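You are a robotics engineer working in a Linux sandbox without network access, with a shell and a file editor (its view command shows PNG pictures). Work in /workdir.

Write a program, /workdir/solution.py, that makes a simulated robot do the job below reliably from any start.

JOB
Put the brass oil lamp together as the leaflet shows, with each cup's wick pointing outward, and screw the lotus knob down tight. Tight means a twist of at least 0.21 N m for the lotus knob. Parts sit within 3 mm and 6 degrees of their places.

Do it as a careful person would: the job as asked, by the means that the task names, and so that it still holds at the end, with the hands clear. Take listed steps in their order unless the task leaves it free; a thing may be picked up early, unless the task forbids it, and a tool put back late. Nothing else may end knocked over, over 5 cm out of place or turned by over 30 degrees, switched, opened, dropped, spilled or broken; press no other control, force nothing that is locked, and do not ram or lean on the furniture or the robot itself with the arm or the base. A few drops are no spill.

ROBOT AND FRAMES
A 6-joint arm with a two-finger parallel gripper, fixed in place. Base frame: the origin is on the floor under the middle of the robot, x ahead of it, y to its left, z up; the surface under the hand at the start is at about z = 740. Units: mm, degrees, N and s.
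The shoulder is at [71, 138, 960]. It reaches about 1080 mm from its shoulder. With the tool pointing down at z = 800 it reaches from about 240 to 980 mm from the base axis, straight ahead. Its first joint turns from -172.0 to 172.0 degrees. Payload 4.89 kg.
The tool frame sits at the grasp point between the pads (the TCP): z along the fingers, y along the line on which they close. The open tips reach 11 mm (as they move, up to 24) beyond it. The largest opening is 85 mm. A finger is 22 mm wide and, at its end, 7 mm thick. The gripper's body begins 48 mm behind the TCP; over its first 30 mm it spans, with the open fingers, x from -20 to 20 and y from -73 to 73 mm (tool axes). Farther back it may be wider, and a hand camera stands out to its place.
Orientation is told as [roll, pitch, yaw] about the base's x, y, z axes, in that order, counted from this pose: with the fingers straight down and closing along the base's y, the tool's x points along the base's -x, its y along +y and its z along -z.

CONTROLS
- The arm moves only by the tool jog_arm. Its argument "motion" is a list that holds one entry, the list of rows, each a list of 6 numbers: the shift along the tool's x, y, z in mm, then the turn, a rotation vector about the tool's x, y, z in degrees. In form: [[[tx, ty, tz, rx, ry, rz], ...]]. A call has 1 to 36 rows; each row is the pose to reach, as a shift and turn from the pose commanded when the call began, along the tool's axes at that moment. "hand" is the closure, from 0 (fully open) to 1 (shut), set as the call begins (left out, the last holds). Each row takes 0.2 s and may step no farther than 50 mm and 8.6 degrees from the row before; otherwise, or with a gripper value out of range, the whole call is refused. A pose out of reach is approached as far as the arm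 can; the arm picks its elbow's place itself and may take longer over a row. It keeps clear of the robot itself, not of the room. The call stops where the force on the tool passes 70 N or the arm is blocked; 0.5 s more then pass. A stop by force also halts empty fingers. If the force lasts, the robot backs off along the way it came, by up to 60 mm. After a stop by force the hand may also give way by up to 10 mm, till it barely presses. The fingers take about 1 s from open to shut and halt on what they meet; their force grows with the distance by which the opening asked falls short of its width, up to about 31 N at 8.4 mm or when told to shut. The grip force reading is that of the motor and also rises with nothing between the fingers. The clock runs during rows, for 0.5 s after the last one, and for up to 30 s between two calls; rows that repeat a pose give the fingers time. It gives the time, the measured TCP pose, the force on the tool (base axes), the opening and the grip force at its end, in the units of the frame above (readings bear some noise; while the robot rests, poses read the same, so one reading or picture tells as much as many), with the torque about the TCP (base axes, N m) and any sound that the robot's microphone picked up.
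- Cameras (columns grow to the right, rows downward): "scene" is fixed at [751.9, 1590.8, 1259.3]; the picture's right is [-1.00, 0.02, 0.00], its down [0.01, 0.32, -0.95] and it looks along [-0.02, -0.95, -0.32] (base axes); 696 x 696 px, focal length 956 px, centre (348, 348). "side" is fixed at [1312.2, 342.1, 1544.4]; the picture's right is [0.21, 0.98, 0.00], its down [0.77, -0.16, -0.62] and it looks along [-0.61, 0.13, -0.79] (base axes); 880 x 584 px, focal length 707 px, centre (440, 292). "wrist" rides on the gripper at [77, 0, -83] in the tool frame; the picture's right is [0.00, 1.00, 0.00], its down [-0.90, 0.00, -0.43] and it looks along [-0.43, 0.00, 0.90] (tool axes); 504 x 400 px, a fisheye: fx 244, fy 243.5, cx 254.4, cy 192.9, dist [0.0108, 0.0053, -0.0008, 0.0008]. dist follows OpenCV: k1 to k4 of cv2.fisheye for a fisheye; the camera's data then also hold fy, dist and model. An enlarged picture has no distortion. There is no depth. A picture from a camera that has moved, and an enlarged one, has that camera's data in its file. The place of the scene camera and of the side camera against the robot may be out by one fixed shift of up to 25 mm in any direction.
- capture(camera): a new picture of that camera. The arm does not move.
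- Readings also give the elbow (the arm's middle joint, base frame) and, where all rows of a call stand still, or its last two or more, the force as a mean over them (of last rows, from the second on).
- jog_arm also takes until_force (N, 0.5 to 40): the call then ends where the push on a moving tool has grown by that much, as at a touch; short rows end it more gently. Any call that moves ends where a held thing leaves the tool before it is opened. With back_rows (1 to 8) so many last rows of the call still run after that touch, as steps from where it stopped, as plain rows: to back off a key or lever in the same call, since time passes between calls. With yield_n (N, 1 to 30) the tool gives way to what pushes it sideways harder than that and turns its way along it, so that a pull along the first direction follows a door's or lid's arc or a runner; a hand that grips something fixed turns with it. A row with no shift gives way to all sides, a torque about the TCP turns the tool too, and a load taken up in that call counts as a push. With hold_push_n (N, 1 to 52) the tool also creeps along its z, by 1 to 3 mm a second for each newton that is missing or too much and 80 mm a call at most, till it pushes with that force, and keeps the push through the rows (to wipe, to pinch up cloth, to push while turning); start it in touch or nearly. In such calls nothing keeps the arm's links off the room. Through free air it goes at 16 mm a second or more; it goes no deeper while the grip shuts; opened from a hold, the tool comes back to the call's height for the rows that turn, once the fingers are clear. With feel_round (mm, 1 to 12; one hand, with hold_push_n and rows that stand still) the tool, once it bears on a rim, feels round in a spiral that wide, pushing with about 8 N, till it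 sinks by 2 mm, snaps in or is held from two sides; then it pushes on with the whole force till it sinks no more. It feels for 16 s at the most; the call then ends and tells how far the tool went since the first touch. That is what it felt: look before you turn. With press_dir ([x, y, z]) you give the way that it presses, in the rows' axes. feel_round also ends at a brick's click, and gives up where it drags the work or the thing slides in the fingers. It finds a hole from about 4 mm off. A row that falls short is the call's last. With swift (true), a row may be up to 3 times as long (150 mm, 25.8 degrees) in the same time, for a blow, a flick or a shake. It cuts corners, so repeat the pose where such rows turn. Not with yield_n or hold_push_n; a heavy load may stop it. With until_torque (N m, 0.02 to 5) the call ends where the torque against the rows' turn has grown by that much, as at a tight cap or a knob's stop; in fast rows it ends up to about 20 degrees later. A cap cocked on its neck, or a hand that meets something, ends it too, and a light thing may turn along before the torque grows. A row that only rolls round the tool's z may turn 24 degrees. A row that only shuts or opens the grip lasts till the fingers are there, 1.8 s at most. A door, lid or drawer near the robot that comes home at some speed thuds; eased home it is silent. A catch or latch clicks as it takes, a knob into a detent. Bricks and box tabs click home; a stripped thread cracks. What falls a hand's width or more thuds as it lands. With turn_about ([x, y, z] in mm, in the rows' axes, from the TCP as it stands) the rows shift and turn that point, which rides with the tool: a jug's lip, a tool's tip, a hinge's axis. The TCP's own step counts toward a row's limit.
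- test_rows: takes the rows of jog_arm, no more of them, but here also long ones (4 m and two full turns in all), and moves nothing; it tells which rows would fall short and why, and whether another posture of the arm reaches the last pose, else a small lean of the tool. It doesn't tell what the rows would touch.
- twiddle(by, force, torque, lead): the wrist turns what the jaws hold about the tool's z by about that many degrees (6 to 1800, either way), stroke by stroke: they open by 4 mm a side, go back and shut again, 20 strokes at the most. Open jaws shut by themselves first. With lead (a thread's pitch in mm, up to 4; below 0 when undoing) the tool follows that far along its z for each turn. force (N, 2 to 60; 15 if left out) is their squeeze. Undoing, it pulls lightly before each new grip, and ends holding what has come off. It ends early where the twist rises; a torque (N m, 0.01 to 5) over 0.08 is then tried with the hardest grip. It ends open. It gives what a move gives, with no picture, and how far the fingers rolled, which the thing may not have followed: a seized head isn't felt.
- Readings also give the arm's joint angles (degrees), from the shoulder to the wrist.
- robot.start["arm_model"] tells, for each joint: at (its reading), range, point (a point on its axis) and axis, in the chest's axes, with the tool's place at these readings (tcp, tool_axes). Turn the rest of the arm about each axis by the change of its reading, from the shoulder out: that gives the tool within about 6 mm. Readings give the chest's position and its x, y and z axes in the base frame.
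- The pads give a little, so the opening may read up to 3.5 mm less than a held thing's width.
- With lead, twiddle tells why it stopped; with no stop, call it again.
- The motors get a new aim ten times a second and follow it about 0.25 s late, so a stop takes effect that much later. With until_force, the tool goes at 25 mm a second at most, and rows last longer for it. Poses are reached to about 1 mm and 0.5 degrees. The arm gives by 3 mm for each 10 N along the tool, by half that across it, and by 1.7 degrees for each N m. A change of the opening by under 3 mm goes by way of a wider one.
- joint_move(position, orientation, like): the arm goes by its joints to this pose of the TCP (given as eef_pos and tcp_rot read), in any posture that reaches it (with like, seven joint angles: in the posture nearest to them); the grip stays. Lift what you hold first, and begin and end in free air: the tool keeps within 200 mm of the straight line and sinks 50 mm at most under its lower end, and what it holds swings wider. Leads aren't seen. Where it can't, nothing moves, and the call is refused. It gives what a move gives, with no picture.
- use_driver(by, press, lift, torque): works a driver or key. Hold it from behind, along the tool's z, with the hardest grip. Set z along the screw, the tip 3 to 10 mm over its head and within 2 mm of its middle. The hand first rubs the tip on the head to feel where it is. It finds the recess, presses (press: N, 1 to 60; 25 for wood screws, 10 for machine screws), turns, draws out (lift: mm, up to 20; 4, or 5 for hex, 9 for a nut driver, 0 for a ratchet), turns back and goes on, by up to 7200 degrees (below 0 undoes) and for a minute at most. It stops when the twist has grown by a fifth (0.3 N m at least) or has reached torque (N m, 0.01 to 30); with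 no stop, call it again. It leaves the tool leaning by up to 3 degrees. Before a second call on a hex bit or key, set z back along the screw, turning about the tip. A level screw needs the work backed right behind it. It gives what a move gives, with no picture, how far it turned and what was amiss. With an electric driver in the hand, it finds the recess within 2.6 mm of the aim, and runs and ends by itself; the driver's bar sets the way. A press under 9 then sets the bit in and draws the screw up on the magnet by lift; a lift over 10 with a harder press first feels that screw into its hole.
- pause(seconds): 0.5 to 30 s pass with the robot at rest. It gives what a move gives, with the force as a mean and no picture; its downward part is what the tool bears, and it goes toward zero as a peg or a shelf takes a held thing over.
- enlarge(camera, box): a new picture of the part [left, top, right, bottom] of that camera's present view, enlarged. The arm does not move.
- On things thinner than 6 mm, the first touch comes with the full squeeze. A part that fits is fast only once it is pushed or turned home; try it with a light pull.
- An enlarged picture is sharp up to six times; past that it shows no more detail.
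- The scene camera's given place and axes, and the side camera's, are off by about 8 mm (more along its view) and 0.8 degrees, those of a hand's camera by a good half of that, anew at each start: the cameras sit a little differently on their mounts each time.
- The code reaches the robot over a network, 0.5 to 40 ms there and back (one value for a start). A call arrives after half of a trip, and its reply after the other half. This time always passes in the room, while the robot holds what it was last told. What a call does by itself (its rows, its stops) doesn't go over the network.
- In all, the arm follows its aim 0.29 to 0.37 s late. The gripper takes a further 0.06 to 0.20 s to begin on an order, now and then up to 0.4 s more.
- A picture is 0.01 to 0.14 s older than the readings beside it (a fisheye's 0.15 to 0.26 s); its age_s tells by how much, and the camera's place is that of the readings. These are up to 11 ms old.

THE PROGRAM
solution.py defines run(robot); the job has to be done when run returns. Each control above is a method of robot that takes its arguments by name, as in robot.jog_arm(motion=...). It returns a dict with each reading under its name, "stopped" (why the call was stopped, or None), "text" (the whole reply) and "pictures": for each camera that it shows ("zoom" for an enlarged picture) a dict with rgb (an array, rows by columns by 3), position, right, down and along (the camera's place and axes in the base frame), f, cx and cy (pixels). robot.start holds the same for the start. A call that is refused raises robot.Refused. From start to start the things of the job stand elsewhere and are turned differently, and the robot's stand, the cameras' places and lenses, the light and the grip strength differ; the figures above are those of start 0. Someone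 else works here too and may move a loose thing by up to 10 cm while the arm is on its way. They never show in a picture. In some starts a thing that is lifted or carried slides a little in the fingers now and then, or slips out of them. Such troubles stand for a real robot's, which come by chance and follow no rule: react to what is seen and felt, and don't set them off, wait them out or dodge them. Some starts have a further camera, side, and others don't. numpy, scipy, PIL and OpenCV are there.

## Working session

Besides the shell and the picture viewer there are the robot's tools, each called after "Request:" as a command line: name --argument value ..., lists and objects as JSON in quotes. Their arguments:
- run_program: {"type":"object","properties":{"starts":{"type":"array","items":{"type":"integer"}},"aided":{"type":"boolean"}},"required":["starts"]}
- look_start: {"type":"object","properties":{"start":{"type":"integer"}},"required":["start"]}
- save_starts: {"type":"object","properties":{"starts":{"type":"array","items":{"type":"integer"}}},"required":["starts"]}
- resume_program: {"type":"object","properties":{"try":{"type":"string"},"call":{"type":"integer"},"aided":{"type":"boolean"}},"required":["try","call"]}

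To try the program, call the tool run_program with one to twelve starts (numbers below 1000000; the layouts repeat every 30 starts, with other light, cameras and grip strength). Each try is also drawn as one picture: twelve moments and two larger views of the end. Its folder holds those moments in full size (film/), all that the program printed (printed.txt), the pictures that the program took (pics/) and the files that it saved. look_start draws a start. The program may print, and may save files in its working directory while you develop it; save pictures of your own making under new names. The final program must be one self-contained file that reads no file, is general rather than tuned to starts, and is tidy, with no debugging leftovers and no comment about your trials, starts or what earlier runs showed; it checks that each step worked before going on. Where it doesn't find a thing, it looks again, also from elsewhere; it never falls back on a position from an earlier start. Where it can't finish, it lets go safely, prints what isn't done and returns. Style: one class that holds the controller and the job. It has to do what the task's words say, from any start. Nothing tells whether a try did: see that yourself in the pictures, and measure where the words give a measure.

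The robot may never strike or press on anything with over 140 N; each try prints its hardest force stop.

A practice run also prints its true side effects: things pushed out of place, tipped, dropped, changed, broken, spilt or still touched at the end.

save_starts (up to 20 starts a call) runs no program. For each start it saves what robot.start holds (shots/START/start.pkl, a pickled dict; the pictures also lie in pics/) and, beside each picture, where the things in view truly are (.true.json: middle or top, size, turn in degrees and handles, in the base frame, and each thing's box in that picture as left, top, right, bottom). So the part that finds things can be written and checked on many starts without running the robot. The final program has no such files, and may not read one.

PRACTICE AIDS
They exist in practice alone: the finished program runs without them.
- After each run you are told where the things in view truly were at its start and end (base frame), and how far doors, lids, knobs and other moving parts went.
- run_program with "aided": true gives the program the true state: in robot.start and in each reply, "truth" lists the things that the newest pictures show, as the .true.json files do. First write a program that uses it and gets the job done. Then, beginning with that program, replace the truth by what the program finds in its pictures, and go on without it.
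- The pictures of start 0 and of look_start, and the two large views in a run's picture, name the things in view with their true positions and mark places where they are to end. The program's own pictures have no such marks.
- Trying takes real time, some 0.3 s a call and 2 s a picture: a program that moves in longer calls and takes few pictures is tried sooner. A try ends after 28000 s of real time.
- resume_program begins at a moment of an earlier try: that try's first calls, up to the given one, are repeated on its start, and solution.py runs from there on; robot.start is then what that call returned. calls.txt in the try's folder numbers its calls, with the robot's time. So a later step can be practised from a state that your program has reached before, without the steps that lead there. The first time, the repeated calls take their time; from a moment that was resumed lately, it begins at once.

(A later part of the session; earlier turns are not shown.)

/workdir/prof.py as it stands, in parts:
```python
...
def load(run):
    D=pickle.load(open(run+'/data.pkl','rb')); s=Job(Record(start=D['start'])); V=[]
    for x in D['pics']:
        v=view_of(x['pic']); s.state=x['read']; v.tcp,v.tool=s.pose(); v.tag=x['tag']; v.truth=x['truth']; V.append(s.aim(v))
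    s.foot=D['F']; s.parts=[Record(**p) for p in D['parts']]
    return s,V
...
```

Request:
run_program --starts '[0]' --aided true

```text
start 0: the program ran to its end; ended at 86 s after 55 calls; force stops 0; side effects: none; picture: runs/014_start0/film.png
truly, at the start (base frame, mm): lamp foot middle [662.0, 423.0, 855.0], turned 135.0 degrees; bell collar middle [788.0, 383.0, 752.0], turned 50.0 degrees; long stem middle [846.0, 442.0, 765.0], turned 158.0 degrees; wide ring middle [661.0, 263.0, 749.0], turned -11.0 degrees; five-armed carrier middle [915.0, 317.0, 751.0], turned -132.0 degrees; short stem middle [1025.0, 357.0, 758.0], turned -47.0 degrees; top bowl middle [551.0, 334.0, 753.0], turned -21.0 degrees; small bead middle [468.0, 522.0, 747.0], turned -124.0 degrees; oil cup middle [800.0, 509.0, 754.0], turned 150.0 degrees; oil cup middle [622.0, 693.0, 754.0], turned 120.0 degrees; oil cup middle [697.0, 562.0, 754.0], turned -160.0 degrees; oil cup middle [571.0, 491.0, 754.0], turned 169.0 degrees; oil cup middle [642.0, 600.0, 754.0], turned 48.0 degrees; lotus knob middle [725.0, 495.0, 766.0], turned -125.0 degrees; leaflet middle [501.0, 149.0, 873.0], turned 134.0 degrees
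truly, at the end (base frame, mm): lamp foot middle [662.0, 423.0, 855.0], turned 135.0 degrees; bell collar middle [788.0, 383.0, 752.0], turned 50.0 degrees; long stem middle [846.0, 442.0, 765.0], turned 158.0 degrees; wide ring middle [661.0, 263.0, 749.0], turned -11.0 degrees; five-armed carrier middle [915.0, 317.0, 751.0], turned -132.0 degrees; short stem middle [1025.0, 357.0, 758.0], turned -47.0 degrees; top bowl middle [551.0, 334.0, 753.0], turned -21.0 degrees; small bead middle [468.0, 522.0, 747.0], turned -124.0 degrees; oil cup middle [800.0, 509.0, 754.0], turned 150.0 degrees; oil cup middle [622.0, 693.0, 754.0], turned 120.0 degrees; oil cup middle [697.0, 562.0, 754.0], turned -160.0 degrees; oil cup middle [571.0, 491.0, 754.0], turned 169.0 degrees; oil cup middle [642.0, 600.0, 754.0], turned 48.0 degrees; lotus knob middle [725.0, 495.0, 766.0], turned -125.0 degrees; leaflet middle [501.0, 149.0, 873.0], turned 134.0 degrees; press barrel middle [484.0, 668.0, 768.0], turned -45.0 degrees
[661.6 422.8 739.8] 13 17 85.7 []
```

```bash
cd /workdir && ls && cat geo.py
```

```text
base.py
cal.py
ctl.py
det.py
dev_survey.py
exp.py
exp_views.py
feas.py
fkchk.py
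geo.py
job.py
kin.py
mont.py
mounts.pkl
off.py
old
pics
prof.py
prof2.py
rect.py
runs
shots
solution.py
st.py
st2.py
start0
stereo_fn.py
summ.py
summ2.py
t1.py
t2.py
t3.py
t4.py
t5.py
t6.py
tile.py
v
vis.py
"""Puts the brass oil lamp together as its leaflet shows and screws the lotus knob tight."""
from types import SimpleNamespace as Record

import cv2
import numpy as np
from scipy.ndimage import distance_transform_edt, maximum_filter
from scipy.optimize import linear_sum_assignment
from scipy.spatial import ConvexHull, cKDTree
from scipy.spatial.transform import Rotation

UP = np.array([0, 0, 1.])
DOWN = np.diag([-1., 1, -1])
SHOULDER = np.array([60, 0, 960.])


# ---------------------------------------------------------------- the robot's geometry

def turn(vector):
    return Rotation.from_rotvec(vector, degrees=True).as_matrix()


def rotvec(axes):
    return Rotation.from_matrix(axes).as_rotvec(degrees=True)


def wrap(angle):
    return (np.asarray(angle) + 180) % 360 - 180


def bearing(vector):
    return np.degrees(np.arctan2(vector[..., 1], vector[..., 0]))


def heading(angle):
    angle = np.radians(angle)
    return np.stack([np.cos(angle), np.sin(angle), 0 * angle], -1)


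def span(vector):
    """Length of a vector as seen from above."""
    return np.hypot(vector[..., 0], vector[..., 1])


def tool_axes(yaw, tilt):
    """Tool axes with the fingers leaning by tilt towards the bearing yaw and the camera behind them."""
    yaw, tilt = np.broadcast_arrays(yaw, tilt)
    return Rotation.from_euler('ZY', np.stack([yaw, -tilt], -1), degrees=True).as_matrix() @ DOWN


def posture(places, axes):
    """For tool poses: swing, elbow and roll angles, and the arm's links as balls (centres, radii)."""
    z = axes[:, :, 2]
    wrist = places - 242 * z - SHOULDER
    swing = bearing(wrist) - np.degrees(np.arcsin(np.clip(134 / span(wrist), -1, 1)))
    out, side = heading(swing), heading(swing + 90)
    link = np.cross(z, side)
    link /= np.linalg.norm(link, axis=1, keepdims=True)
    fore = wrist - 100 * link
    r, h = (fore * out).sum(1), fore[:, 2]
    bend = np.arccos(np.clip((r * r + h * h - 425 ** 2 - 392 ** 2) / (2 * 425 * 392), -1, 1))
    lean = np.arctan2(r, h) - np.arctan2(392 * np.sin(bend), 425 + 392 * np.cos(bend))
    elbow = 425 * (np.sin(lean)[:, None] * out + np.cos(lean)[:, None] * UP)
    x = axes[:, :, 0]
    roll = np.arctan2((np.cross(x, link) * z).sum(1), -(link * x).sum(1))
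    end = fore - 127 * side
    links = [(138 * side, elbow + 138 * side, 45, 16), (elbow + 138 * side, elbow + 152 * side, 87, 2),
             (elbow + 7 * side, elbow + 70 * side, 62, 2), (elbow + 7 * side, end, 38, 16), (end, end, 66, 1),
             (fore, wrist, 60, 3), (wrist, wrist + 110 * z, 42, 6)]
    centres = np.concatenate([np.linspace(a, b, n, axis=1) for a, b, _, n in links], 1) + SHOULDER
    radii = np.concatenate([np.full(n, radius) for _, _, radius, n in links])
    return swing, np.degrees(bend), np.degrees(roll), centres, radii


def finger_tip(width):
    """How far the finger tips reach beyond the TCP at this opening."""
    return np.sqrt(57.5 ** 2 - (width / 2 - 5.5) ** 2) - 33


def hand(width):
    """The hand as balls in the tool frame: x, y, z, radius and the room wanted round each."""
    y, tip = width / 2, finger_tip(width)
    knuckle = (y + 26, tip - 51)
    bars = []
    for s in (-1, 1):
        bars += [((x, s * (y + 3.5), tip - 3.5), (x, s * (y + 3.5), tip - 17), 3.5, 5) for x in (-7.5, 0, 7.5)]
        for x in (-6, 6):
            bars += [((x, s * (y + 6.5), tip - 24), (x, s * (y + 8), tip - 44), 7, 6),
                     ((x, s * (y + 16), tip - 47), (x, s * knuckle[0], knuckle[1]), 7, 8),
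                     ((x, s * knuckle[0], knuckle[1] - 12), (x, s * 60, -80), 9, 8)]
        bars += [((x, s * (y + 8), tip - 44), (x, s * 16, -66), 6, 6) for x in (-14, 14)]
    bars += [((0, -24, -82), (0, 24, -82), 22, 6), ((0, 0, -112), (0, 0, -130), 39, 6),
             ((-49, -12, -87), (-49, 12, -87), 5, 6), ((-39, 0, -99), (-39, 0, -106), 17, 6),
             ((82, 0, -94), (82, 0, -95), 19, 8), ((40, 0, -117), (66, 0, -104), 10, 8)]
    return np.array([(*p, radius, room) for a, b, radius, room in bars
                     for p in np.linspace(a, b, 2 + int(np.linalg.norm(np.subtract(a, b)) / radius / 1.6))])


def leg(start, end, mm=30, degrees=6):
    """Poses from start to end, swinging round the robot and rolling the way that the wrist allows."""
    (p0, a0), (p1, a1) = start, end
    swing, _, roll, _, _ = posture(np.array([p0, p1]), np.array([a0, a1]))
    spin = bearing(a1[:, 1]) - bearing(a0[:, 1])
    spin += 360 * np.round((wrap(swing[1] - swing[0]) - (roll[1] - roll[0]) - spin) / 360)
    lean = rotvec(turn(-spin * UP) @ a1 @ a0.T)
    polar = np.array([(span(p - SHOULDER), bearing(p - SHOULDER), p[2]) for p in (p0, p1)])
    change = polar[1] - polar[0]
    change[1] = wrap(change[1])
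    length = np.linalg.norm(change * [1, np.radians(polar[:, 0].max()), 1])
    count = int(1 + max(length / mm, np.hypot(spin, np.linalg.norm(lean)) / degrees))
    share = np.arange(1, count + 1)[:, None] / count
    radius, angle, z = (polar[0] + share * change).T
    places = SHOULDER * [1, 1, 0] + radius[:, None] * heading(angle) + z[:, None] * UP
    return places, turn(share * spin * UP) @ turn(share * lean) @ a0


def path(poses, **steps):
    legs = [leg(a, b, **steps) for a, b in zip(poses, poses[1:])]
    return np.concatenate([p for p, _ in legs]), np.concatenate([a for _, a in legs])
```

```bash
cd /workdir && cat vis.py
```

```text
# ---------------------------------------------------------------- the kit

def circle(radius, height, count=16):
    return radius * heading(np.arange(count) * 360 / count) + height * UP


def lathe(profile, sides=48):
    """Convex pieces of a turned body, given as (radius, height) corners from the bottom up."""
    rings = [circle(radius, height, sides) for radius, height in profile]
    step = np.diff(np.array(profile, float), axis=0)
    hollow = step[:-1, 0] * step[1:, 1] - step[:-1, 1] * step[1:, 0] < 0
    cuts = [0, *(np.flatnonzero(hollow) + 1), len(profile) - 1]
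    return [np.vstack(rings[a:b + 1]) for a, b in zip(cuts, cuts[1:])]


def thinned(points, cell):
    return points[np.unique(np.round(points / cell), axis=0, return_index=True)[1]]


def kind(shape, width=0., floor=0.):
    """A sort of part: its convex pieces, points all over it, its width at the grip and the pads' lowest height."""
    skin = []
    for piece in shape:
        n = int(np.ptp(piece, axis=0).max() / 3) + 1
        blend = np.array([(i, j, n - i - j) for i in range(n + 1) for j in range(n + 1 - i)]) / n
        skin.append((blend @ piece[ConvexHull(piece).simplices]).reshape(-1, 3))
    skin = thinned(np.vstack(skin), 3)
    return Record(shape=shape, skin=skin, height=max(p[:, 2].max() for p in shape), width=width, floor=floor)


COLLAR, LONG_STEM, RING, CARRIER, CUP = 'bell collar', 'long stem', 'wide ring', 'five-armed carrier', 'oil cup'
SHORT_STEM, BOWL, BEAD, KNOB = 'short stem', 'top bowl', 'small bead', 'lotus knob'
ORDER = [COLLAR, LONG_STEM, RING, CARRIER, *[CUP] * 5, SHORT_STEM, BOWL, BEAD, KNOB]
ROD_TOP, PEG_REACH, PEG_SEAT, PEG_TOP = 230, 64.1, 4.1, 13.1
ROD = np.vstack([circle(4, z, 8) for z in range(30, ROD_TOP + 1, 2)])
ARM = [np.array([(x, y, z) for x in (10, PEG_REACH) for y in (-3.9, 3.9) for z in (0, 4.6)]),
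       *(piece + [PEG_REACH, 0, 0]
         for piece in lathe([(11.2, 0), (11.2, PEG_SEAT), (3.1, PEG_SEAT), (3.1, PEG_TOP)], 24))]
SPOUT = np.array([(15.3, -9.5, 26), (15.3, 9.5, 26), (31.5, 0, 26), (17.8, 0, 17.5)])
FOOT = kind(lathe([(63.7, 0), (64, 4.7), (58.5, 6), (58.5, 10.5), (56, 13), (45, 15), (45, 18), (24.5, 25),
                   (24.5, 30)]))
KIT = {
    COLLAR: kind(lathe([(21.9, 0), (21.9, 9.4), (10.7, 18.7), (13, 21), (13, 24)]), 44, 2.5),
    LONG_STEM: kind(lathe([(12.8, 0), (12.8, 2.9), (8.7, 6.1), (14.8, 15.5), (14.4, 19.5), (9.3, 30), (9.3, 44.4),
                           (12.8, 47.2), (12.8, 50)]), 26, 36),
    RING: kind(lathe([(11, 0), (19.6, 4.2), (19.8, 14), (10.8, 18)]), 40, 3),
    CARRIER: kind(lathe([(13.9, 0), (13.9, 6.6), (11.5, 8.6), (11.5, 22)])
                  + [piece @ turn(72 * k * UP).T for k in range(5) for piece in ARM], 23, 10),
    CUP: kind(lathe([(10.8, 0), (10.8, 2), (7.8, 5.1), (8.8, 9.3), (17.8, 15.3), (18, 26)]) + [SPOUT], 36, 12),
    SHORT_STEM: kind(lathe([(11.9, 0), (11.9, 2.8), (8.3, 5.9), (8.3, 30.4), (11.9, 33), (11.9, 36)]), 24, 24),
    BOWL: kind(lathe([(18, 0), (31, 6), (38.8, 12), (38.6, 14), (10.2, 14), (10.2, 26)]), 21, 13),
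    BEAD: kind(lathe([(9, 0), (12.3, 3), (12.3, 11), (9, 14)]), 25, 2.5),
    KNOB: kind(lathe([(11.3, 0), (11.3, 12.2), (8.6, 12.5), (14.5, 19.3), (14.3, 30.9), (5, 45), (1.1, 53)]), 28, 17),
}


# ---------------------------------------------------------------- pictures

def view_of(picture):
    """A picture with its camera, how yellow each pixel is and how much it looks like brass (0 to 1)."""
    rgb = picture['rgb'].astype(np.float32)
    yellow = rgb[..., 1] - rgb[..., 2]
    axes = Rotation.from_matrix(np.array([picture[k] for k in ('right', 'down', 'along')], float)).as_matrix()
    return Record(grey=rgb.mean(2), yellow=yellow, brass=np.clip((yellow / (rgb.sum(2) + 12) - .09) / .08, 0, 1),
                  eye=np.array(picture['position'], float), axes=axes, dist=picture.get('dist'),
                  f=np.array([picture['f'], picture.get('fy', picture['f'])]),
                  centre=np.array([picture['cx'], picture['cy']]))


def project(view, points):
    p = (points - view.eye) @ view.axes.T
    if view.dist is None:
        return view.centre + view.f * p[..., :2] / np.maximum(p[..., 2:], 1)
    aside = span(p)[..., None] + 1e-9
    angle = np.arctan2(aside, p[..., 2:])
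    return view.centre + view.f * p[..., :2] / aside * angle * np.polyval([*view.dist[::-1], 1], angle ** 2)


def sample(image, pixels):
    """The image's values at these places; nan outside it."""
    pixels = (pixels - .5).astype(np.float32)
    grid = pixels[:, None] if pixels.ndim == 2 else pixels
    return cv2.remap(image, grid, None, cv2.INTER_LINEAR, borderValue=np.nan).reshape(pixels.shape[:-1])


def blank_out(view, centres, radii):
    """Marks as unknown what lies behind these balls or outside a fisheye's round."""
    hidden = np.full(view.grey.shape, view.dist is not None, np.uint8)
    if view.dist is not None:
        cv2.circle(hidden, view.centre.astype(int).tolist(), int(1.06 * view.f[0]), 0, -1)
    ahead = (centres - view.eye) @ view.axes[2] > radii + 10
    centres, radii = centres[ahead], radii[ahead, None] + 2
    middles = project(view, centres)
    sizes = np.max([span(project(view, centres + radii * axis) - middles) for axis in view.axes[:2]], 0)
    for middle, size in zip(middles.astype(int).tolist(), sizes):
        cv2.circle(hidden, middle, int(1.1 * size), 1, -1)
    view.brass[hidden > 0] = view.grey[hidden > 0] = np.nan


def outline(view, shape, axes, place, count=160):
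    """Points of a shape that lie on its silhouette (in its own frame), and their normals in the picture."""
    hulls = []
    for piece in shape:
        pixels = project(view, piece @ axes.T + place)
        order = cv2.convexHull(pixels.astype(np.float32), returnPoints=False)[:, 0]
        hulls.append((piece[np.r_[order, order[0]]], pixels[np.r_[order, order[0]]]))
    every = np.vstack([pixels for _, pixels in hulls])
    low, size = every.min(0), np.ptp(every, axis=0).max() + 1e-6
    covered = np.zeros((256, 256), np.uint8)
    points, spots, normals = [], [], []
    for corners, pixels in hulls:
        pixels = (pixels - low) * 240 / size + 8
        cv2.fillConvexPoly(covered, np.round(pixels * 16).astype(np.int32), 1, shift=4)
        edge = np.diff(pixels, axis=0)
        length = span(edge) + 1e-9
        arc = np.r_[0, np.cumsum(length)]
        steps = np.arange(0, arc[-1], 770 / count)
        i = np.searchsorted(arc, steps, 'right') - 1
        share = ((steps - arc[i]) / length[i])[:, None]
        points.append(corners[i] + share * (corners[i + 1] - corners[i]))
        spots.append(pixels[i] + share * edge[i])
        normals.append(edge[i, ::-1] * [1, -1] / length[i, None])
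    points, spots, normals = map(np.vstack, (points, spots, normals))
    column, row = np.round(spots + 2 * normals).astype(int).T
    free = covered[row, column] == 0
    return points[free], normals[free]


def brass_edges(view, pixels, normals, reach):
    """How far out along each normal the brass ends (pixels); nan where it doesn't within reach."""
    steps = np.arange(-reach - 4, reach + 4.1, .5)
    line = pixels[:, None] + steps[:, None] * normals[:, None]
    brass, yellow = sample(view.brass, line), np.nan_to_num(sample(view.yellow, line))
    total, unknown = np.nancumsum(brass, 1), np.cumsum(np.isnan(brass), 1)
    i = np.arange(8, len(steps) - 8)
    drop = (total[:, i - 1] - total[:, i - 7] - total[:, i + 6] + total[:, i]) / 6
    drop *= unknown[:, i + 8] == unknown[:, i - 8]
    best, rows = np.argmax(drop - .25 * np.abs(steps[i]) / reach, 1), np.arange(len(pixels))
    near = i[best, None] + np.arange(-5, 6)
    fall = np.maximum(-np.diff(yellow[rows[:, None], near], axis=1), 0) ** 2 + 1e-9
    offset = (fall * (steps[near[:, 1:]] - .25)).sum(1) / fall.sum(1)
    return np.where(drop[rows, best] > .45, offset, np.nan)


def measure(view, rim, axes, place, reach):
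    """For the outline points in view: place, direction of measure, offset of the edge (mm) and its likely error."""
    corners, normals = rim
    points = corners @ axes.T + place
    pixels = project(view, points)
    shown = ~np.isnan(sample(view.brass, pixels))
    if not shown.any():
        return np.zeros((0, 3)), np.zeros((0, 3)), np.zeros(0), np.zeros(0)
    points, pixels, normals = points[shown], pixels[shown], normals[shown]
    way = np.stack([((project(view, points + step) - pixels) * normals).sum(1) for step in np.eye(3) / 10], 1) * 10
    scale = np.linalg.norm(way, axis=1)
    offset = brass_edges(view, pixels, normals, int(np.clip(reach * np.median(scale) + 1, 2, 120)))
    return points, way / scale[:, None], offset / scale, np.hypot(.35, .45 / scale)


def solve(matrix, values, errors, spread, stiffness, rest=0.):
    """Least squares that ignores values further off than about spread; stiffness pulls the result towards rest."""
    known = ~np.isnan(values)
    matrix, values, errors = matrix[known], values[known], errors[known]
    result = np.zeros(matrix.shape[1])
    for wider in (4, 2, 1, 1, 1):
        weighted = matrix.T / errors ** 2 / (1 + ((values - matrix @ result) / (wider * spread)) ** 2) ** 2
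        result = np.linalg.solve(weighted @ matrix + np.diag(stiffness), weighted @ values + stiffness * rest)
    return result


def fit(views, shape, axes, place, free=(0, 1), reaches=(6, 3, 1.5), count=160):
    """Moves a shape (free: 0 to 2 shifts, 3 to 5 turns) onto the brass outlines; tells what share of it matches."""
    free, rims = list(free), None
    for reach in reaches:
        if rims is None or max(free) > 2:
            rims = [outline(view, shape, axes, place, count) for view in views]
        points, way, offset, error = map(np.concatenate, zip(
            *[measure(view, rim, axes, place, reach) for view, rim in zip(views, rims)]))
        if len(offset) < 25:
            return axes, place, 0.
        matrix, step = np.c_[way, np.radians(np.cross(points - place, way))][:, free], np.zeros(6)
        step[free] = solve(matrix, offset, error, reach / 3, np.full(len(free), .2))
        axes, place = turn(step[3:]) @ axes, place + step[:3]
    return axes, place, np.nan_to_num(np.exp(-((offset - matrix @ step[free]) / error) ** 2 / 2)).mean()


def brassiness(views, points):
    """The share of the views that show brass at each point."""
    values = np.array([sample(view.brass, project(view, points)) for view in views])
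    return np.nansum(values, 0) / np.maximum((~np.isnan(values)).sum(0), min(len(views), 3))


def foot_scores(views, places):
    """How much a broad round brass foot seems to stand at each place."""
    inner, outer = np.r_[circle(56, 8), circle(36, 22, 8)], np.r_[circle(78, 8), circle(25, 62, 8)]
    return brassiness(views, places[:, None] + inner).mean(1) - brassiness(views, places[:, None] + outer).mean(1)


def stereo(a, b):
    """Points in space from two fisheye views that lie side by side."""
    base = np.linalg.norm(b.eye - a.eye)
    along = (b.eye - a.eye) / base
    across = np.cross(a.axes[2], along)
    across /= np.linalg.norm(across)
    step = 1 / 260
    swing, aside = np.mgrid[-.95:.95:step, -1.45:1.1:step][..., None]
    rays = np.cos(swing) * np.cross(along, across) + np.sin(swing) * across + np.tan(aside) * along
    left, right = (sample(110 * np.sqrt(v.grey / np.nanmean(v.grey)), project(v, v.eye + rays)) for v in (a, b))
    matcher = cv2.StereoSGBM_create(0, 96, 5, P1=100, P2=900, disp12MaxDiff=1, uniquenessRatio=12,
                                    speckleWindowSize=60, speckleRange=1, mode=cv2.STEREO_SGBM_MODE_HH)
    shift = matcher.compute(*(np.nan_to_num(g).clip(0, 255).astype(np.uint8) for g in (left, right))) / 16
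    row, column = np.indices(shift.shape)
    right = sample(right, np.dstack([column - shift, row]) + .5)
    left, right = (cv2.Sobel(cv2.GaussianBlur(g, (3, 3), .7), -1, 1, 0) / 8 for g in (left, right))
    both, one, other = (cv2.GaussianBlur(g, (7, 7), 1.8) for g in (left * right, left * left, right * right))
    sure = (shift > 4) & (both > .85 * np.sqrt(one * other)) & (np.abs(left) > 1)
    return a.eye + rays[sure] * base / (np.tan(aside[sure]) - np.tan(aside[sure] - step * shift[sure, None]))


def leaflets(cloud, table, centre):
    """The leaning A3 leaflets in a cloud, each filled in to its full size, and the rest of the cloud."""
    random, sheets = np.random.default_rng(0), [np.zeros((0, 3))]
    for _ in range(3):
        high = cloud[cloud[:, 2] > table + 45]
        if len(high) < 100:
            break
        a, b, c = high[random.integers(len(high), size=(3, 1500))]
        normal = np.cross(b - a, c - a)
        normal /= np.linalg.norm(normal, axis=1, keepdims=True) + 1e-9
        votes = (np.abs(high @ normal.T - (a * normal).sum(1)) < 4).sum(0) * (np.abs(np.abs(normal[:, 2]) - .48) < .08)
        middle, normal = a[votes.argmax()], normal[votes.argmax()]
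        for _ in range(10):
            edge = heading(bearing(normal) + 90)
            on = high[(np.abs((high - middle) @ normal) < 5) & (np.abs((high - middle) @ edge) < 230)]
            on = on[np.argsort(on @ edge)]
            on = max(np.split(on, np.flatnonzero(np.diff(on @ edge) > 25) + 1), key=len)
            if len(on) < 80:
                return np.vstack(sheets), cloud
            middle = on.mean(0)
            normal = np.linalg.svd(on - middle, full_matrices=False)[2][2]
        slope = np.cross(normal, edge)
        slope /= np.linalg.norm(slope) * np.sign(slope[2])
        first, last = np.percentile((on - middle) @ edge, [.3, 99.7])
        if last - first < 50 or np.ptp(on[:, 2]) < 70 or abs(slope[2] - .87) > .05:
            break
        unseen = np.full(2, max(420 - (last - first), 0))
        unseen[int((middle - centre) @ edge < 0)] = min(unseen[0], 20)
        along, rise = np.meshgrid(np.linspace(first - unseen[0], last + unseen[1], 70),
                                  (np.linspace(table, table + 265, 50) - middle[2]) / slope[2])
        sheets.append(middle + along.reshape(-1, 1) * edge + rise.reshape(-1, 1) * slope)
        cloud = cloud[cKDTree(sheets[-1]).query(cloud)[0] > 22]
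    return np.vstack(sheets), cloud
```

```bash
cd /workdir && cat job.py dev_survey.py
```

```text
# ---------------------------------------------------------------- the job

class Trouble(Exception):
    """A step went wrong; the text says how."""


class LampBuilder:
    def __init__(self, robot):
        self.robot, self.state = robot, robot.start
        self.lens = view_of(robot.start['pictures']['wrist'])
        place, axes = self.pose()
        self.mount = Record(at=(self.lens.eye - place) @ axes, axes=self.lens.axes @ axes)
        self.foot = np.array([0, 0, 740.])
        self.sheets = self.clutter = np.zeros((0, 3))
        self.loose, self.built, self.held = [], [], None

    # ------------------------------------------------------------ moving

    def pose(self):
        turned = Rotation.from_euler('xyz', self.state['tcp_rot'], degrees=True).as_matrix()
        return np.array(self.state['eef_pos'], float), turned @ DOWN

    def follow(self, places, axes, rest=0, **options):
        """Runs through the poses and rests on the last; False if the arm was stopped."""
        order = np.minimum(np.arange(len(places) + rest), len(places) - 1)
        places, axes = places[order], axes[order]
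        while len(places):
            here, frame = self.pose()
            rows = np.c_[(places - here) @ frame, rotvec(frame.T @ axes)][:36]
            rows = rows[np.cumsum(np.linalg.norm(rows[:, 3:], axis=1) > 165) == 0]
            self.state = self.robot.jog_arm(motion=[rows.tolist()], **options)
            if self.state['stopped']:
                return False
            places, axes = places[len(rows):], axes[len(rows):]
        return True

    def go(self, place, axes, rest=0, **options):
        return self.follow(*leg(self.pose(), (place, axes)), rest, **options)

    def obstacles(self, but=None, seat=None):
        """Points on all that stands about, but for one part and for what lies right under a seat."""
        points = np.vstack([self.sheets, self.clutter, FOOT.skin + self.foot,
                            *(part.skin @ part.axes.T + part.place
                              for part in self.loose + self.built if part is not but)])
        if seat is not None:
            points = points[(span(points - seat) > 45) | (points[:, 2] > seat[2] + 2)]
        return cKDTree(np.r_[points, ROD + self.foot])

    def room(self, obstacles, places, axes, balls):
        """For each pose, the least share of the wanted room that is left round arm and hand; -9 if out of reach."""
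        swing, bend, roll, centres, radii = posture(places, axes)
        able = (bend > 8) & (bend < 150) & (np.abs(roll) < 170) & (np.abs(swing) < 168)
        wanted = np.r_[np.full(len(radii), 15), balls[:, 4]]
        radii = np.r_[radii, balls[:, 3]]
        centres = np.concatenate([centres[able], places[able, None] + balls[:, :3] @ axes[able].swapaxes(1, 2)], 1)
        height = centres[..., 2] - self.foot[2] + np.where(radii < 5, 15, 0)
        gaps = np.minimum(obstacles.query(centres, distance_upper_bound=120)[0], height) - radii
        share = np.full(len(places), -9.)
        share[able] = np.minimum((gaps / wanted).min(1), 2)
        return share

    def body(self):
        """The hand and what it holds, as balls in the tool frame."""
        balls = hand(np.clip(self.state['gripper_width'], 0, 85))
        if self.held:
            skin = thinned(self.held.skin, 8) @ self.held.axes.T + self.held.place
            balls = np.r_[balls, np.c_[skin, np.tile([4, 5], (len(skin), 1))]]
        return balls

    def travel(self, place, axes, **options):
        """Goes to a pose by the straight way or, where that is too tight, by a way round."""
        obstacles, balls = self.obstacles(), self.body() * [1, 1, 1, 1, 2]
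        ends = [self.pose(), (place, axes)]
        enough = .9 * min(1, *self.room(obstacles, *map(np.array, zip(*ends)), balls))
        line = leg(*ends, mm=10, degrees=2)
        random, best, best_room = np.random.default_rng(0), ends, -np.inf
        for attempt in range(300):
            vias, bold = [], min(attempt / 40, 1)
            if attempt:
                top = max(ends[0][0][2], place[2]) + random.uniform(-20, 40 + 150 * bold)
                for i in np.sort(random.beta(.4, .4, 2) * (len(line[0]) - 1)).astype(int):
                    via = line[0][i] + random.normal(0, 70 * bold, 3)
                    vias.append((np.r_[via[:2], top], line[1][i]))
            poses = [ends[0], *vias, ends[1]]
            if self.room(obstacles, *path(poses, mm=60, degrees=16), balls).min() <= best_room:
                continue
            room = self.room(obstacles, *path(poses, mm=12, degrees=3), balls).min()
            if room > best_room:
                best, best_room = poses, room
            if best_room >= enough:
                break
        if best_room < min(enough, 0):
            raise Trouble('no free way for the arm')
        if not self.follow(*path(best), rest=2, **options):
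            raise Trouble(self.state['stopped'])

    # ------------------------------------------------------------ looking

    def aimed(self, view):
        view.eye, view.axes = view.tcp + view.tool @ self.mount.at, self.mount.axes @ view.tool.T
        return view

    def look(self, points=None, past=True):
        """A picture of the hand's camera, enlarged round the points if given, and blank behind the hand if past."""
        tcp, tool = self.pose()
        if points is None:
            picture = self.robot.capture(camera='wrist')['pictures']['wrist']
        else:
            self.lens.tcp, self.lens.tool = tcp, tool
            pixels, size = project(self.aimed(self.lens), points), np.array(self.lens.grey.shape[::-1])
            half = int(np.clip(np.ptp(pixels, axis=0).max() * .6 + 4, 42, size.min() / 2))
            middle = np.clip((pixels.min(0) + pixels.max(0)) / 2, half, size - half).astype(int)
            box = np.r_[middle - half, middle + half].tolist()
            picture = self.robot.enlarge(camera='wrist', box=box)['pictures']['zoom']
        view = view_of(picture)
        view.tcp, view.tool = tcp, tool
        self.aimed(view)
        if past:
            balls = self.body()
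            blank_out(view, tcp + balls[:, :3] @ tool.T, balls[:, 3])
        return view

    def calibrate(self, views):
        """Finds the foot and the camera's true seat on the hand together, from views all round the foot."""
        stiffness, moved = np.array([0, 0, 60, .3, .3, .3, 20, 20, 20]), np.zeros(9)
        moved[2] = self.foot[2] - 740
        for reach in (12, 6, 3, 1.5, 1):
            matrix, offsets, errors = [], [], []
            for view in map(self.aimed, views):
                rim = outline(view, FOOT.shape, np.eye(3), self.foot)
                points, way, offset, error = measure(view, rim, np.eye(3), self.foot, reach)
                matrix.append(np.c_[way, -way @ view.tool, -np.radians(np.cross(points - view.eye, way)) @ view.tool])
                offsets.append(offset)
                errors.append(error)
            step = solve(*map(np.concatenate, (matrix, offsets, errors)), reach / 3, stiffness + .01, -moved)
            moved += step
            self.foot = self.foot + step[:3]
            self.mount = Record(at=self.mount.at + step[3:6], axes=self.mount.axes @ turn(step[6:]).T)
        return fit(list(map(self.aimed, views)), FOOT.shape, np.eye(3), self.foot, reaches=(1.5,))[2]

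    def table_grid(self, centre, half, cell):
        x, y = np.mgrid[-half:half + 1:cell, -half:half + 1:cell]
        return np.dstack([centre[0] + x, centre[1] + y, np.full(x.shape, self.foot[2])])

    def spot_foot(self, views, centre, half, cell):
        """Sets the foot to its likeliest place in a square and tells how likely that is."""
        places = self.table_grid(centre, half, cell).reshape(-1, 3)
        places = places[(span(places - SHOULDER) > 250) & (span(places - SHOULDER) < 1000)]
        scores = np.concatenate([foot_scores(views, some) for some in np.array_split(places, 8)])
        self.foot = places[scores.argmax()]
        return scores.max()

    def overhead(self, centre, turned):
        """A pose high above everything from which the camera looks down on a place."""
        way = bearing(centre - SHOULDER)
        axes = tool_axes(way + turned, 8)
        place = np.r_[centre[:2], self.foot[2] + 350] - 30 * heading(way + turned)
        while span(place - SHOULDER) > 770 or posture(place[None], axes[None])[1][0] < 25:
            place = place - 10 * heading(way)
        return place, axes

    def survey(self):
        """Finds the foot, calibrates the camera on it, and maps the parts and all that stands in the way."""
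        place, axes = self.pose()
        self.go(np.r_[place[:2], max(place[2], self.foot[2] + 350)], axes)
        self.spot_foot([view_of(self.robot.start['pictures']['scene'])], SHOULDER, 1000, 10)
        pairs, zooms = [], []
        for turned in (150, 90, 30, -30, -90, -150):
            place, axes = self.overhead(self.foot, turned)
            self.go(place, axes, 2)
            first = self.look()
            self.spot_foot([first], self.foot, 30 if pairs else 200, 5)
            zooms.append(self.look(circle(80, 0) + self.foot))
            self.go(place - 45 * axes[:, 1] - 15 * UP, axes, 2)
            pairs.append((first, self.look()))
        if self.calibrate(zooms) < .5:
            raise Trouble('the lamp foot was not found')
        above = [view for pair in pairs for view in pair]
        cloud = self.map_obstacles(pairs)
        aslant = []
        for height, tilt, back in ((ROD_TOP + 30, 36, 15), (115, 36, 80), (105, 0, 100)):
            for place, axes in self.views_round(height, tilt, back):
                self.travel(place, axes)
                zooms.append(self.look(circle(66, 0) + self.foot))
                if tilt:
                    aslant.append(self.look())
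        self.calibrate(zooms)
        self.loose = self.find_parts(list(map(self.aimed, above)), list(map(self.aimed, above[::2] + aslant)),
                                     self.foot, 520)
        self.sort_parts()
        self.set_clutter(cloud)

    def views_round(self, height, tilt, back):
        """Up to three roomy poses that face the foot from different sides."""
        yaws = bearing(self.foot - SHOULDER) + np.arange(-150., 151, 10)
        places, axes = self.foot + height * UP - back * heading(yaws), tool_axes(yaws, tilt)
        roomy = np.flatnonzero(self.room(self.obstacles(), places, axes, self.body()) > 1.5)
        if not len(roomy):
            return []
        chosen = np.unique(roomy[np.abs(roomy[:, None] - np.linspace(3, 27, 3 if tilt else 2)).argmin(0)])
        here = posture(*(np.array([x]) for x in self.pose()))[2][0]
        return [(places[i], axes[i]) for i in (chosen if here > 0 else chosen[::-1])]

    def map_obstacles(self, pairs):
        """Finds the leaflets and returns the other points above the table that two pairs of views agree on."""
        clouds = [stereo(*map(self.aimed, pair)) for pair in pairs]
        clouds = [thinned(c[(c[:, 2] > self.foot[2] + 15) & (span(c - self.foot) < 800)], 3) for c in clouds]
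        cloud = np.vstack(clouds)
        cloud = cloud[sum(cKDTree(c).query(cloud, distance_upper_bound=8)[0] < 8 for c in clouds) >= 2]
        cloud = thinned(cloud[cKDTree(cloud).query_ball_point(cloud, 12, return_length=True) >= 10], 5)
        self.sheets, cloud = leaflets(cloud, self.foot[2], self.foot)
        self.set_clutter(cloud)
        return cloud

    def set_clutter(self, cloud):
        """Takes the points that belong to no known thing as solid down to the table."""
        self.clutter = np.zeros((0, 3))
        cloud = cloud[self.obstacles().query(cloud)[0] > 22]
        cloud = np.vstack([cloud - drop * UP for drop in range(0, 300, 8)])
        self.clutter = thinned(cloud[cloud[:, 2] > self.foot[2] + 5], 6)

    def find_parts(self, above, views, centre, half):
        """The brass things on the table round a place, each with how well every sort of part fits it."""
        grid = self.table_grid(centre, half, 3)
        solid = cv2.GaussianBlur(brassiness(above, grid + 10 * UP), (0, 0), 1) > .72
        depth = cv2.GaussianBlur(distance_transform_edt(solid) * 3, (0, 0), 1.2)
        peaks = (depth == maximum_filter(depth, 9)) & (depth > 4) & (span(grid - self.foot) > 70)
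        eye, sheets, found = np.mean([view.eye for view in above], 0), cKDTree(self.sheets), []
        for place in grid[peaks][np.argsort(-depth[peaks])]:
            if sheets.query(np.linspace(place + 10 * UP, eye, 100))[0].min() > 8:
                found.append(Record(place=place, fits={name: self.try_kind(name, views, place) for name in KIT}))
        return found

    def try_kind(self, name, views, place, reaches=(6, 3, 1.5)):
        """Fits one sort of part, standing near a place, to the views: (axes, place, match)."""
        shape = KIT[name].shape
        if name == CARRIER:
            yaws = np.arange(0., 72, 3)
            arms = place + 3 * UP + (heading(yaws[:, None] + np.arange(0, 360, 72))[:, :, None]
                                     * np.linspace(25, 70, 6)[:, None]).reshape(len(yaws), -1, 3)
            cover = brassiness(views, arms).mean(1)
            if np.ptp(cover) < .35:
                return np.eye(3), place, 0.
            return fit(views, shape, turn(yaws[cover.argmax()] * UP), place, (0, 1, 5), reaches, 300)
        axes, place, match = fit(views, shape[:-1] if name == CUP else shape, np.eye(3), place, reaches=reaches)
        if name == CUP and match > .3:
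            yaws = np.arange(0., 360, 4)
            rim = np.array([(20, -4.5, 26), (20, 4.5, 26), (22.5, -4, 26), (22.5, 4, 26), (20, 0, 21)])
            cover = brassiness(views, place + rim @ turn(yaws[:, None] * UP).swapaxes(1, 2)).mean(1)
            return fit(views, shape, turn(yaws[cover.argmax()] * UP), place, (0, 1, 5), (3, 2, 1.5))
        return axes, place, match

    def sort_parts(self):
        """Names the loose things so that they best make up what is still to be built in."""
        wanted = ORDER[len(self.built):]
        things = sorted(self.loose, key=lambda thing: -thing.fits[CARRIER][2])
        if things and things[0].fits[CARRIER][2] > .3:
            axes, place, _ = things[0].fits[CARRIER]
            star = cKDTree(KIT[CARRIER].skin @ axes.T + place)
            things[1:] = [thing for thing in things[1:] if star.query(thing.place)[0] > 6]
        self.loose = []
        for thing in sorted(things, key=lambda thing: -max(match for _, _, match in thing.fits.values())):
            if all(span(thing.place - other.place) > 22 for other in self.loose):
                thing.name, thing.axes, thing.skin = None, np.eye(3), np.zeros((0, 3))
                self.loose.append(thing)
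        matches = np.array([[thing.fits[name][2] for name in wanted] for thing in self.loose]).reshape(-1, len(wanted))
        for i, j in zip(*linear_sum_assignment(matches, maximize=True)):
            thing = self.loose[i]
            if matches[i, j] > .25:
                thing.name, (thing.axes, thing.place, _) = wanted[j], thing.fits[wanted[j]]
                alike = [name for name in set(wanted) if thing.fits[name][2] >= .85 * matches[i, j]]
                thing.skin = np.vstack([KIT[name].skin for name in alike])
import pickle,time
class Tape:
    """records every reply so that the run can be replayed offline"""
    def __init__(s,robot): s.r=robot; s.start=robot.start; s.Refused=robot.Refused; s.log=[]; s.truth={}; s.see(robot.start)
    def see(s,r):
        for t in r.get('truth') or []:
            old=[k for k in s.truth if k[0]==t['name'] and (t['name'] not in('oil cup','leaflet') or span(np.array(k[1])-t['centre'])<30)]
            for k in old: del s.truth[k]
            s.truth[t['name'],tuple(t['centre'])]=t
    def __getattr__(s,n):
        def call(**k):
            r=getattr(s.r,n)(**k); s.see(r); s.log.append((n,k,r)); return r
        return call
def run(robot):
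    T=Tape(robot); s=LampBuilder(T)
    try: s.survey()
    finally: pickle.dump(dict(start=robot.start,log=T.log,truth=list(T.truth.values())),open('tape.pkl','wb'))
    print(s.foot.round(1),[t.name for t in s.loose if t.name].__len__(),len(s.loose),s.state['clock'],[l for l in s.state['text'].split('\n') if 'hardest' in l])
```

```bash
cd /workdir && ls runs; ls runs/014_start0; cat summ2.py | head -40; python3 -c "
import pickle
d=pickle.load(open('runs/014_start0/tape.pkl','rb'))
for t in d['truth']: print(t)
print(len(d['log']), [n for n,_,_ in d['log']])
"; du -sh runs/*; df -h . | tail -1
```

```text
003_start0
004_start0
005_start0
006_start5
007_start0
007_start15
007_start16
007_start17
007_start22
007_start5
007_start6
007_start9
008_start16
008_start6
009_start16
010_start16
011_start6
012_start16
013_start23
013_start7
014_start0
calls.txt
film
film.png
pics
printed.txt
solution.py
tape.pkl
import pickle,json,glob,os
import numpy as np, cv2
def things(s):
    th={}
    for f in glob.glob(f'shots/{s}/pics/*.true.json'):
        for t in json.load(open(f))['things']:
            th[(t['name'],tuple(t['centre']))]=t
    return list(th.values())
if __name__=='__main__':
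  tiles=[]
  for s in sorted(int(x) for x in os.listdir('shots')):
    th=things(s)
    d=pickle.load(open(f'shots/{s}/start.pkl','rb'))
    r=lambda t: np.hypot(t['centre'][0]-60,t['centre'][1])
    P=[t for t in th if t['name'] in 'bell collar,five-armed carrier,long stem,lotus knob,oil cup,short stem,small bead,top bowl,wide ring'.split(',')]
    f=[t for t in th if t['name']=='lamp foot'][0]
    allp=P+[f]
    gap=min((np.hypot(*(np.array(a['centre'])-b['centre'])[:2]),a['name'],b['name']) for i,a in enumerate(allp) for b in allp[:i])
    print(s,len(P),'foot',round(r(f)),'far:',[(t['name'],round(r(t))) for t in P if r(t)>890],'min',round(min(map(r,P))),'gap',round(gap[0]),set(t['tilt'] for t in P),set(t['foot_top_z'][0] for t in P))
{'name': 'star die', 'centre': [371.0, 541.0, 748.0], 'size': [58.0, 58.0, 16.0], 'yaw': -45.0, 'tilt': 0, 'foot_top_z': [740.0, 756.0]}
{'name': 'wooden piston', 'centre': [424.0, 608.0, 776.0], 'size': [44.0, 44.0, 72.0], 'yaw': -45.0, 'tilt': 0, 'foot_top_z': [740.0, 812.0]}
{'name': 'lamp foot', 'centre': [662.0, 423.0, 855.0], 'size': [128.0, 128.0, 230.0], 'yaw': 135.0, 'tilt': 0, 'foot_top_z': [740.0, 970.0]}
{'name': 'bell collar', 'centre': [788.0, 383.0, 752.0], 'size': [44.0, 44.0, 24.0], 'yaw': 50.0, 'tilt': 0, 'foot_top_z': [740.0, 764.0]}
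{'name': 'long stem', 'centre': [846.0, 442.0, 765.0], 'size': [32.0, 32.0, 50.0], 'yaw': 158.0, 'tilt': 0, 'foot_top_z': [740.0, 790.0]}
{'name': 'wide ring', 'centre': [661.0, 263.0, 749.0], 'size': [40.0, 40.0, 18.0], 'yaw': -11.0, 'tilt': 0, 'foot_top_z': [740.0, 758.0]}
{'name': 'five-armed carrier', 'centre': [915.0, 317.0, 751.0], 'size': [145.0, 139.0, 22.0], 'yaw': -132.0, 'tilt': 0, 'foot_top_z': [740.0, 762.0]}
{'name': 'short stem', 'centre': [1025.0, 357.0, 758.0], 'size': [24.0, 24.0, 36.0], 'yaw': -47.0, 'tilt': 0, 'foot_top_z': [740.0, 776.0]}
{'name': 'top bowl', 'centre': [551.0, 334.0, 753.0], 'size': [78.0, 78.0, 26.0], 'yaw': -21.0, 'tilt': 0, 'foot_top_z': [740.0, 766.0]}
{'name': 'small bead', 'centre': [468.0, 522.0, 747.0], 'size': [25.0, 25.0, 14.0], 'yaw': -124.0, 'tilt': 0, 'foot_top_z': [740.0, 754.0]}
{'name': 'oil cup', 'centre': [800.0, 509.0, 754.0], 'size': [49.0, 36.0, 28.0], 'yaw': 150.0, 'tilt': 0, 'foot_top_z': [740.0, 767.0]}
{'name': 'oil cup', 'centre': [622.0, 693.0, 754.0], 'size': [49.0, 36.0, 28.0], 'yaw': 120.0, 'tilt': 0, 'foot_top_z': [740.0, 767.0]}
{'name': 'oil cup', 'centre': [697.0, 562.0, 754.0], 'size': [49.0, 36.0, 28.0], 'yaw': -160.0, 'tilt': 0, 'foot_top_z': [740.0, 767.0]}
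{'name': 'oil cup', 'centre': [571.0, 491.0, 754.0], 'size': [49.0, 36.0, 28.0], 'yaw': 169.0, 'tilt': 0, 'foot_top_z': [740.0, 767.0]}
{'name': 'oil cup', 'centre': [642.0, 600.0, 754.0], 'size': [49.0, 36.0, 28.0], 'yaw': 48.0, 'tilt': 0, 'foot_top_z': [740.0, 767.0]}
{'name': 'lotus knob', 'centre': [725.0, 495.0, 766.0], 'size': [29.0, 29.0, 53.0], 'yaw': -125.0, 'tilt': 0, 'foot_top_z': [740.0, 793.0]}
{'name': 'leaflet', 'centre': [501.0, 149.0, 873.0], 'size': [420.0, 193.0, 265.0], 'yaw': 134.0, 'tilt': 0, 'foot_top_z': [740.0, 1005.0]}
{'name': 'press barrel', 'centre': [484.0, 668.0, 768.0], 'size': [51.0, 51.0, 56.0], 'yaw': -45.0, 'tilt': 0, 'foot_top_z': [740.0, 796.0]}
55 ['jog_arm', 'jog_arm', 'jog_arm', 'capture', 'enlarge', 'jog_arm', 'capture', 'jog_arm', 'capture', 'enlarge', 'jog_arm', 'capture', 'jog_arm', 'capture', 'enlarge', 'jog_arm', 'capture', 'jog_arm', 'capture', 'enlarge', 'jog_arm', 'capture', 'jog_arm', 'capture', 'enlarge', 'jog_arm', 'capture', 'jog_arm', 'capture', 'enlarge', 'jog_arm', 'capture', 'jog_arm', 'enlarge', 'capture', 'jog_arm', 'enlarge', 'capture', 'jog_arm', 'enlarge', 'capture', 'jog_arm', 'enlarge', 'capture', 'jog_arm', 'enlarge', 'capture', 'jog_arm', 'enlarge', 'capture', 'jog_arm', 'enlarge', 'jog_arm', 'jog_arm', 'enlarge']
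14M	runs/003_start0
46M	runs/004_start0
16M	runs/005_start0
39M	runs/006_start5
25M	runs/007_start0
25M	runs/007_start15
25M	runs/007_start16
25M	runs/007_start17
25M	runs/007_start22
25M	runs/007_start5
25M	runs/007_start6
24M	runs/007_start9
63M	runs/008_start16
71M	runs/008_start6
8.7M	runs/009_start16
6.3M	runs/010_start16
8.1M	runs/011_start6
7.7M	runs/012_start16
4.8M	runs/013_start23
5.1M	runs/013_start7
38M	runs/014_start0
/dev/vda        252G  2.1G   80G   3% /
```

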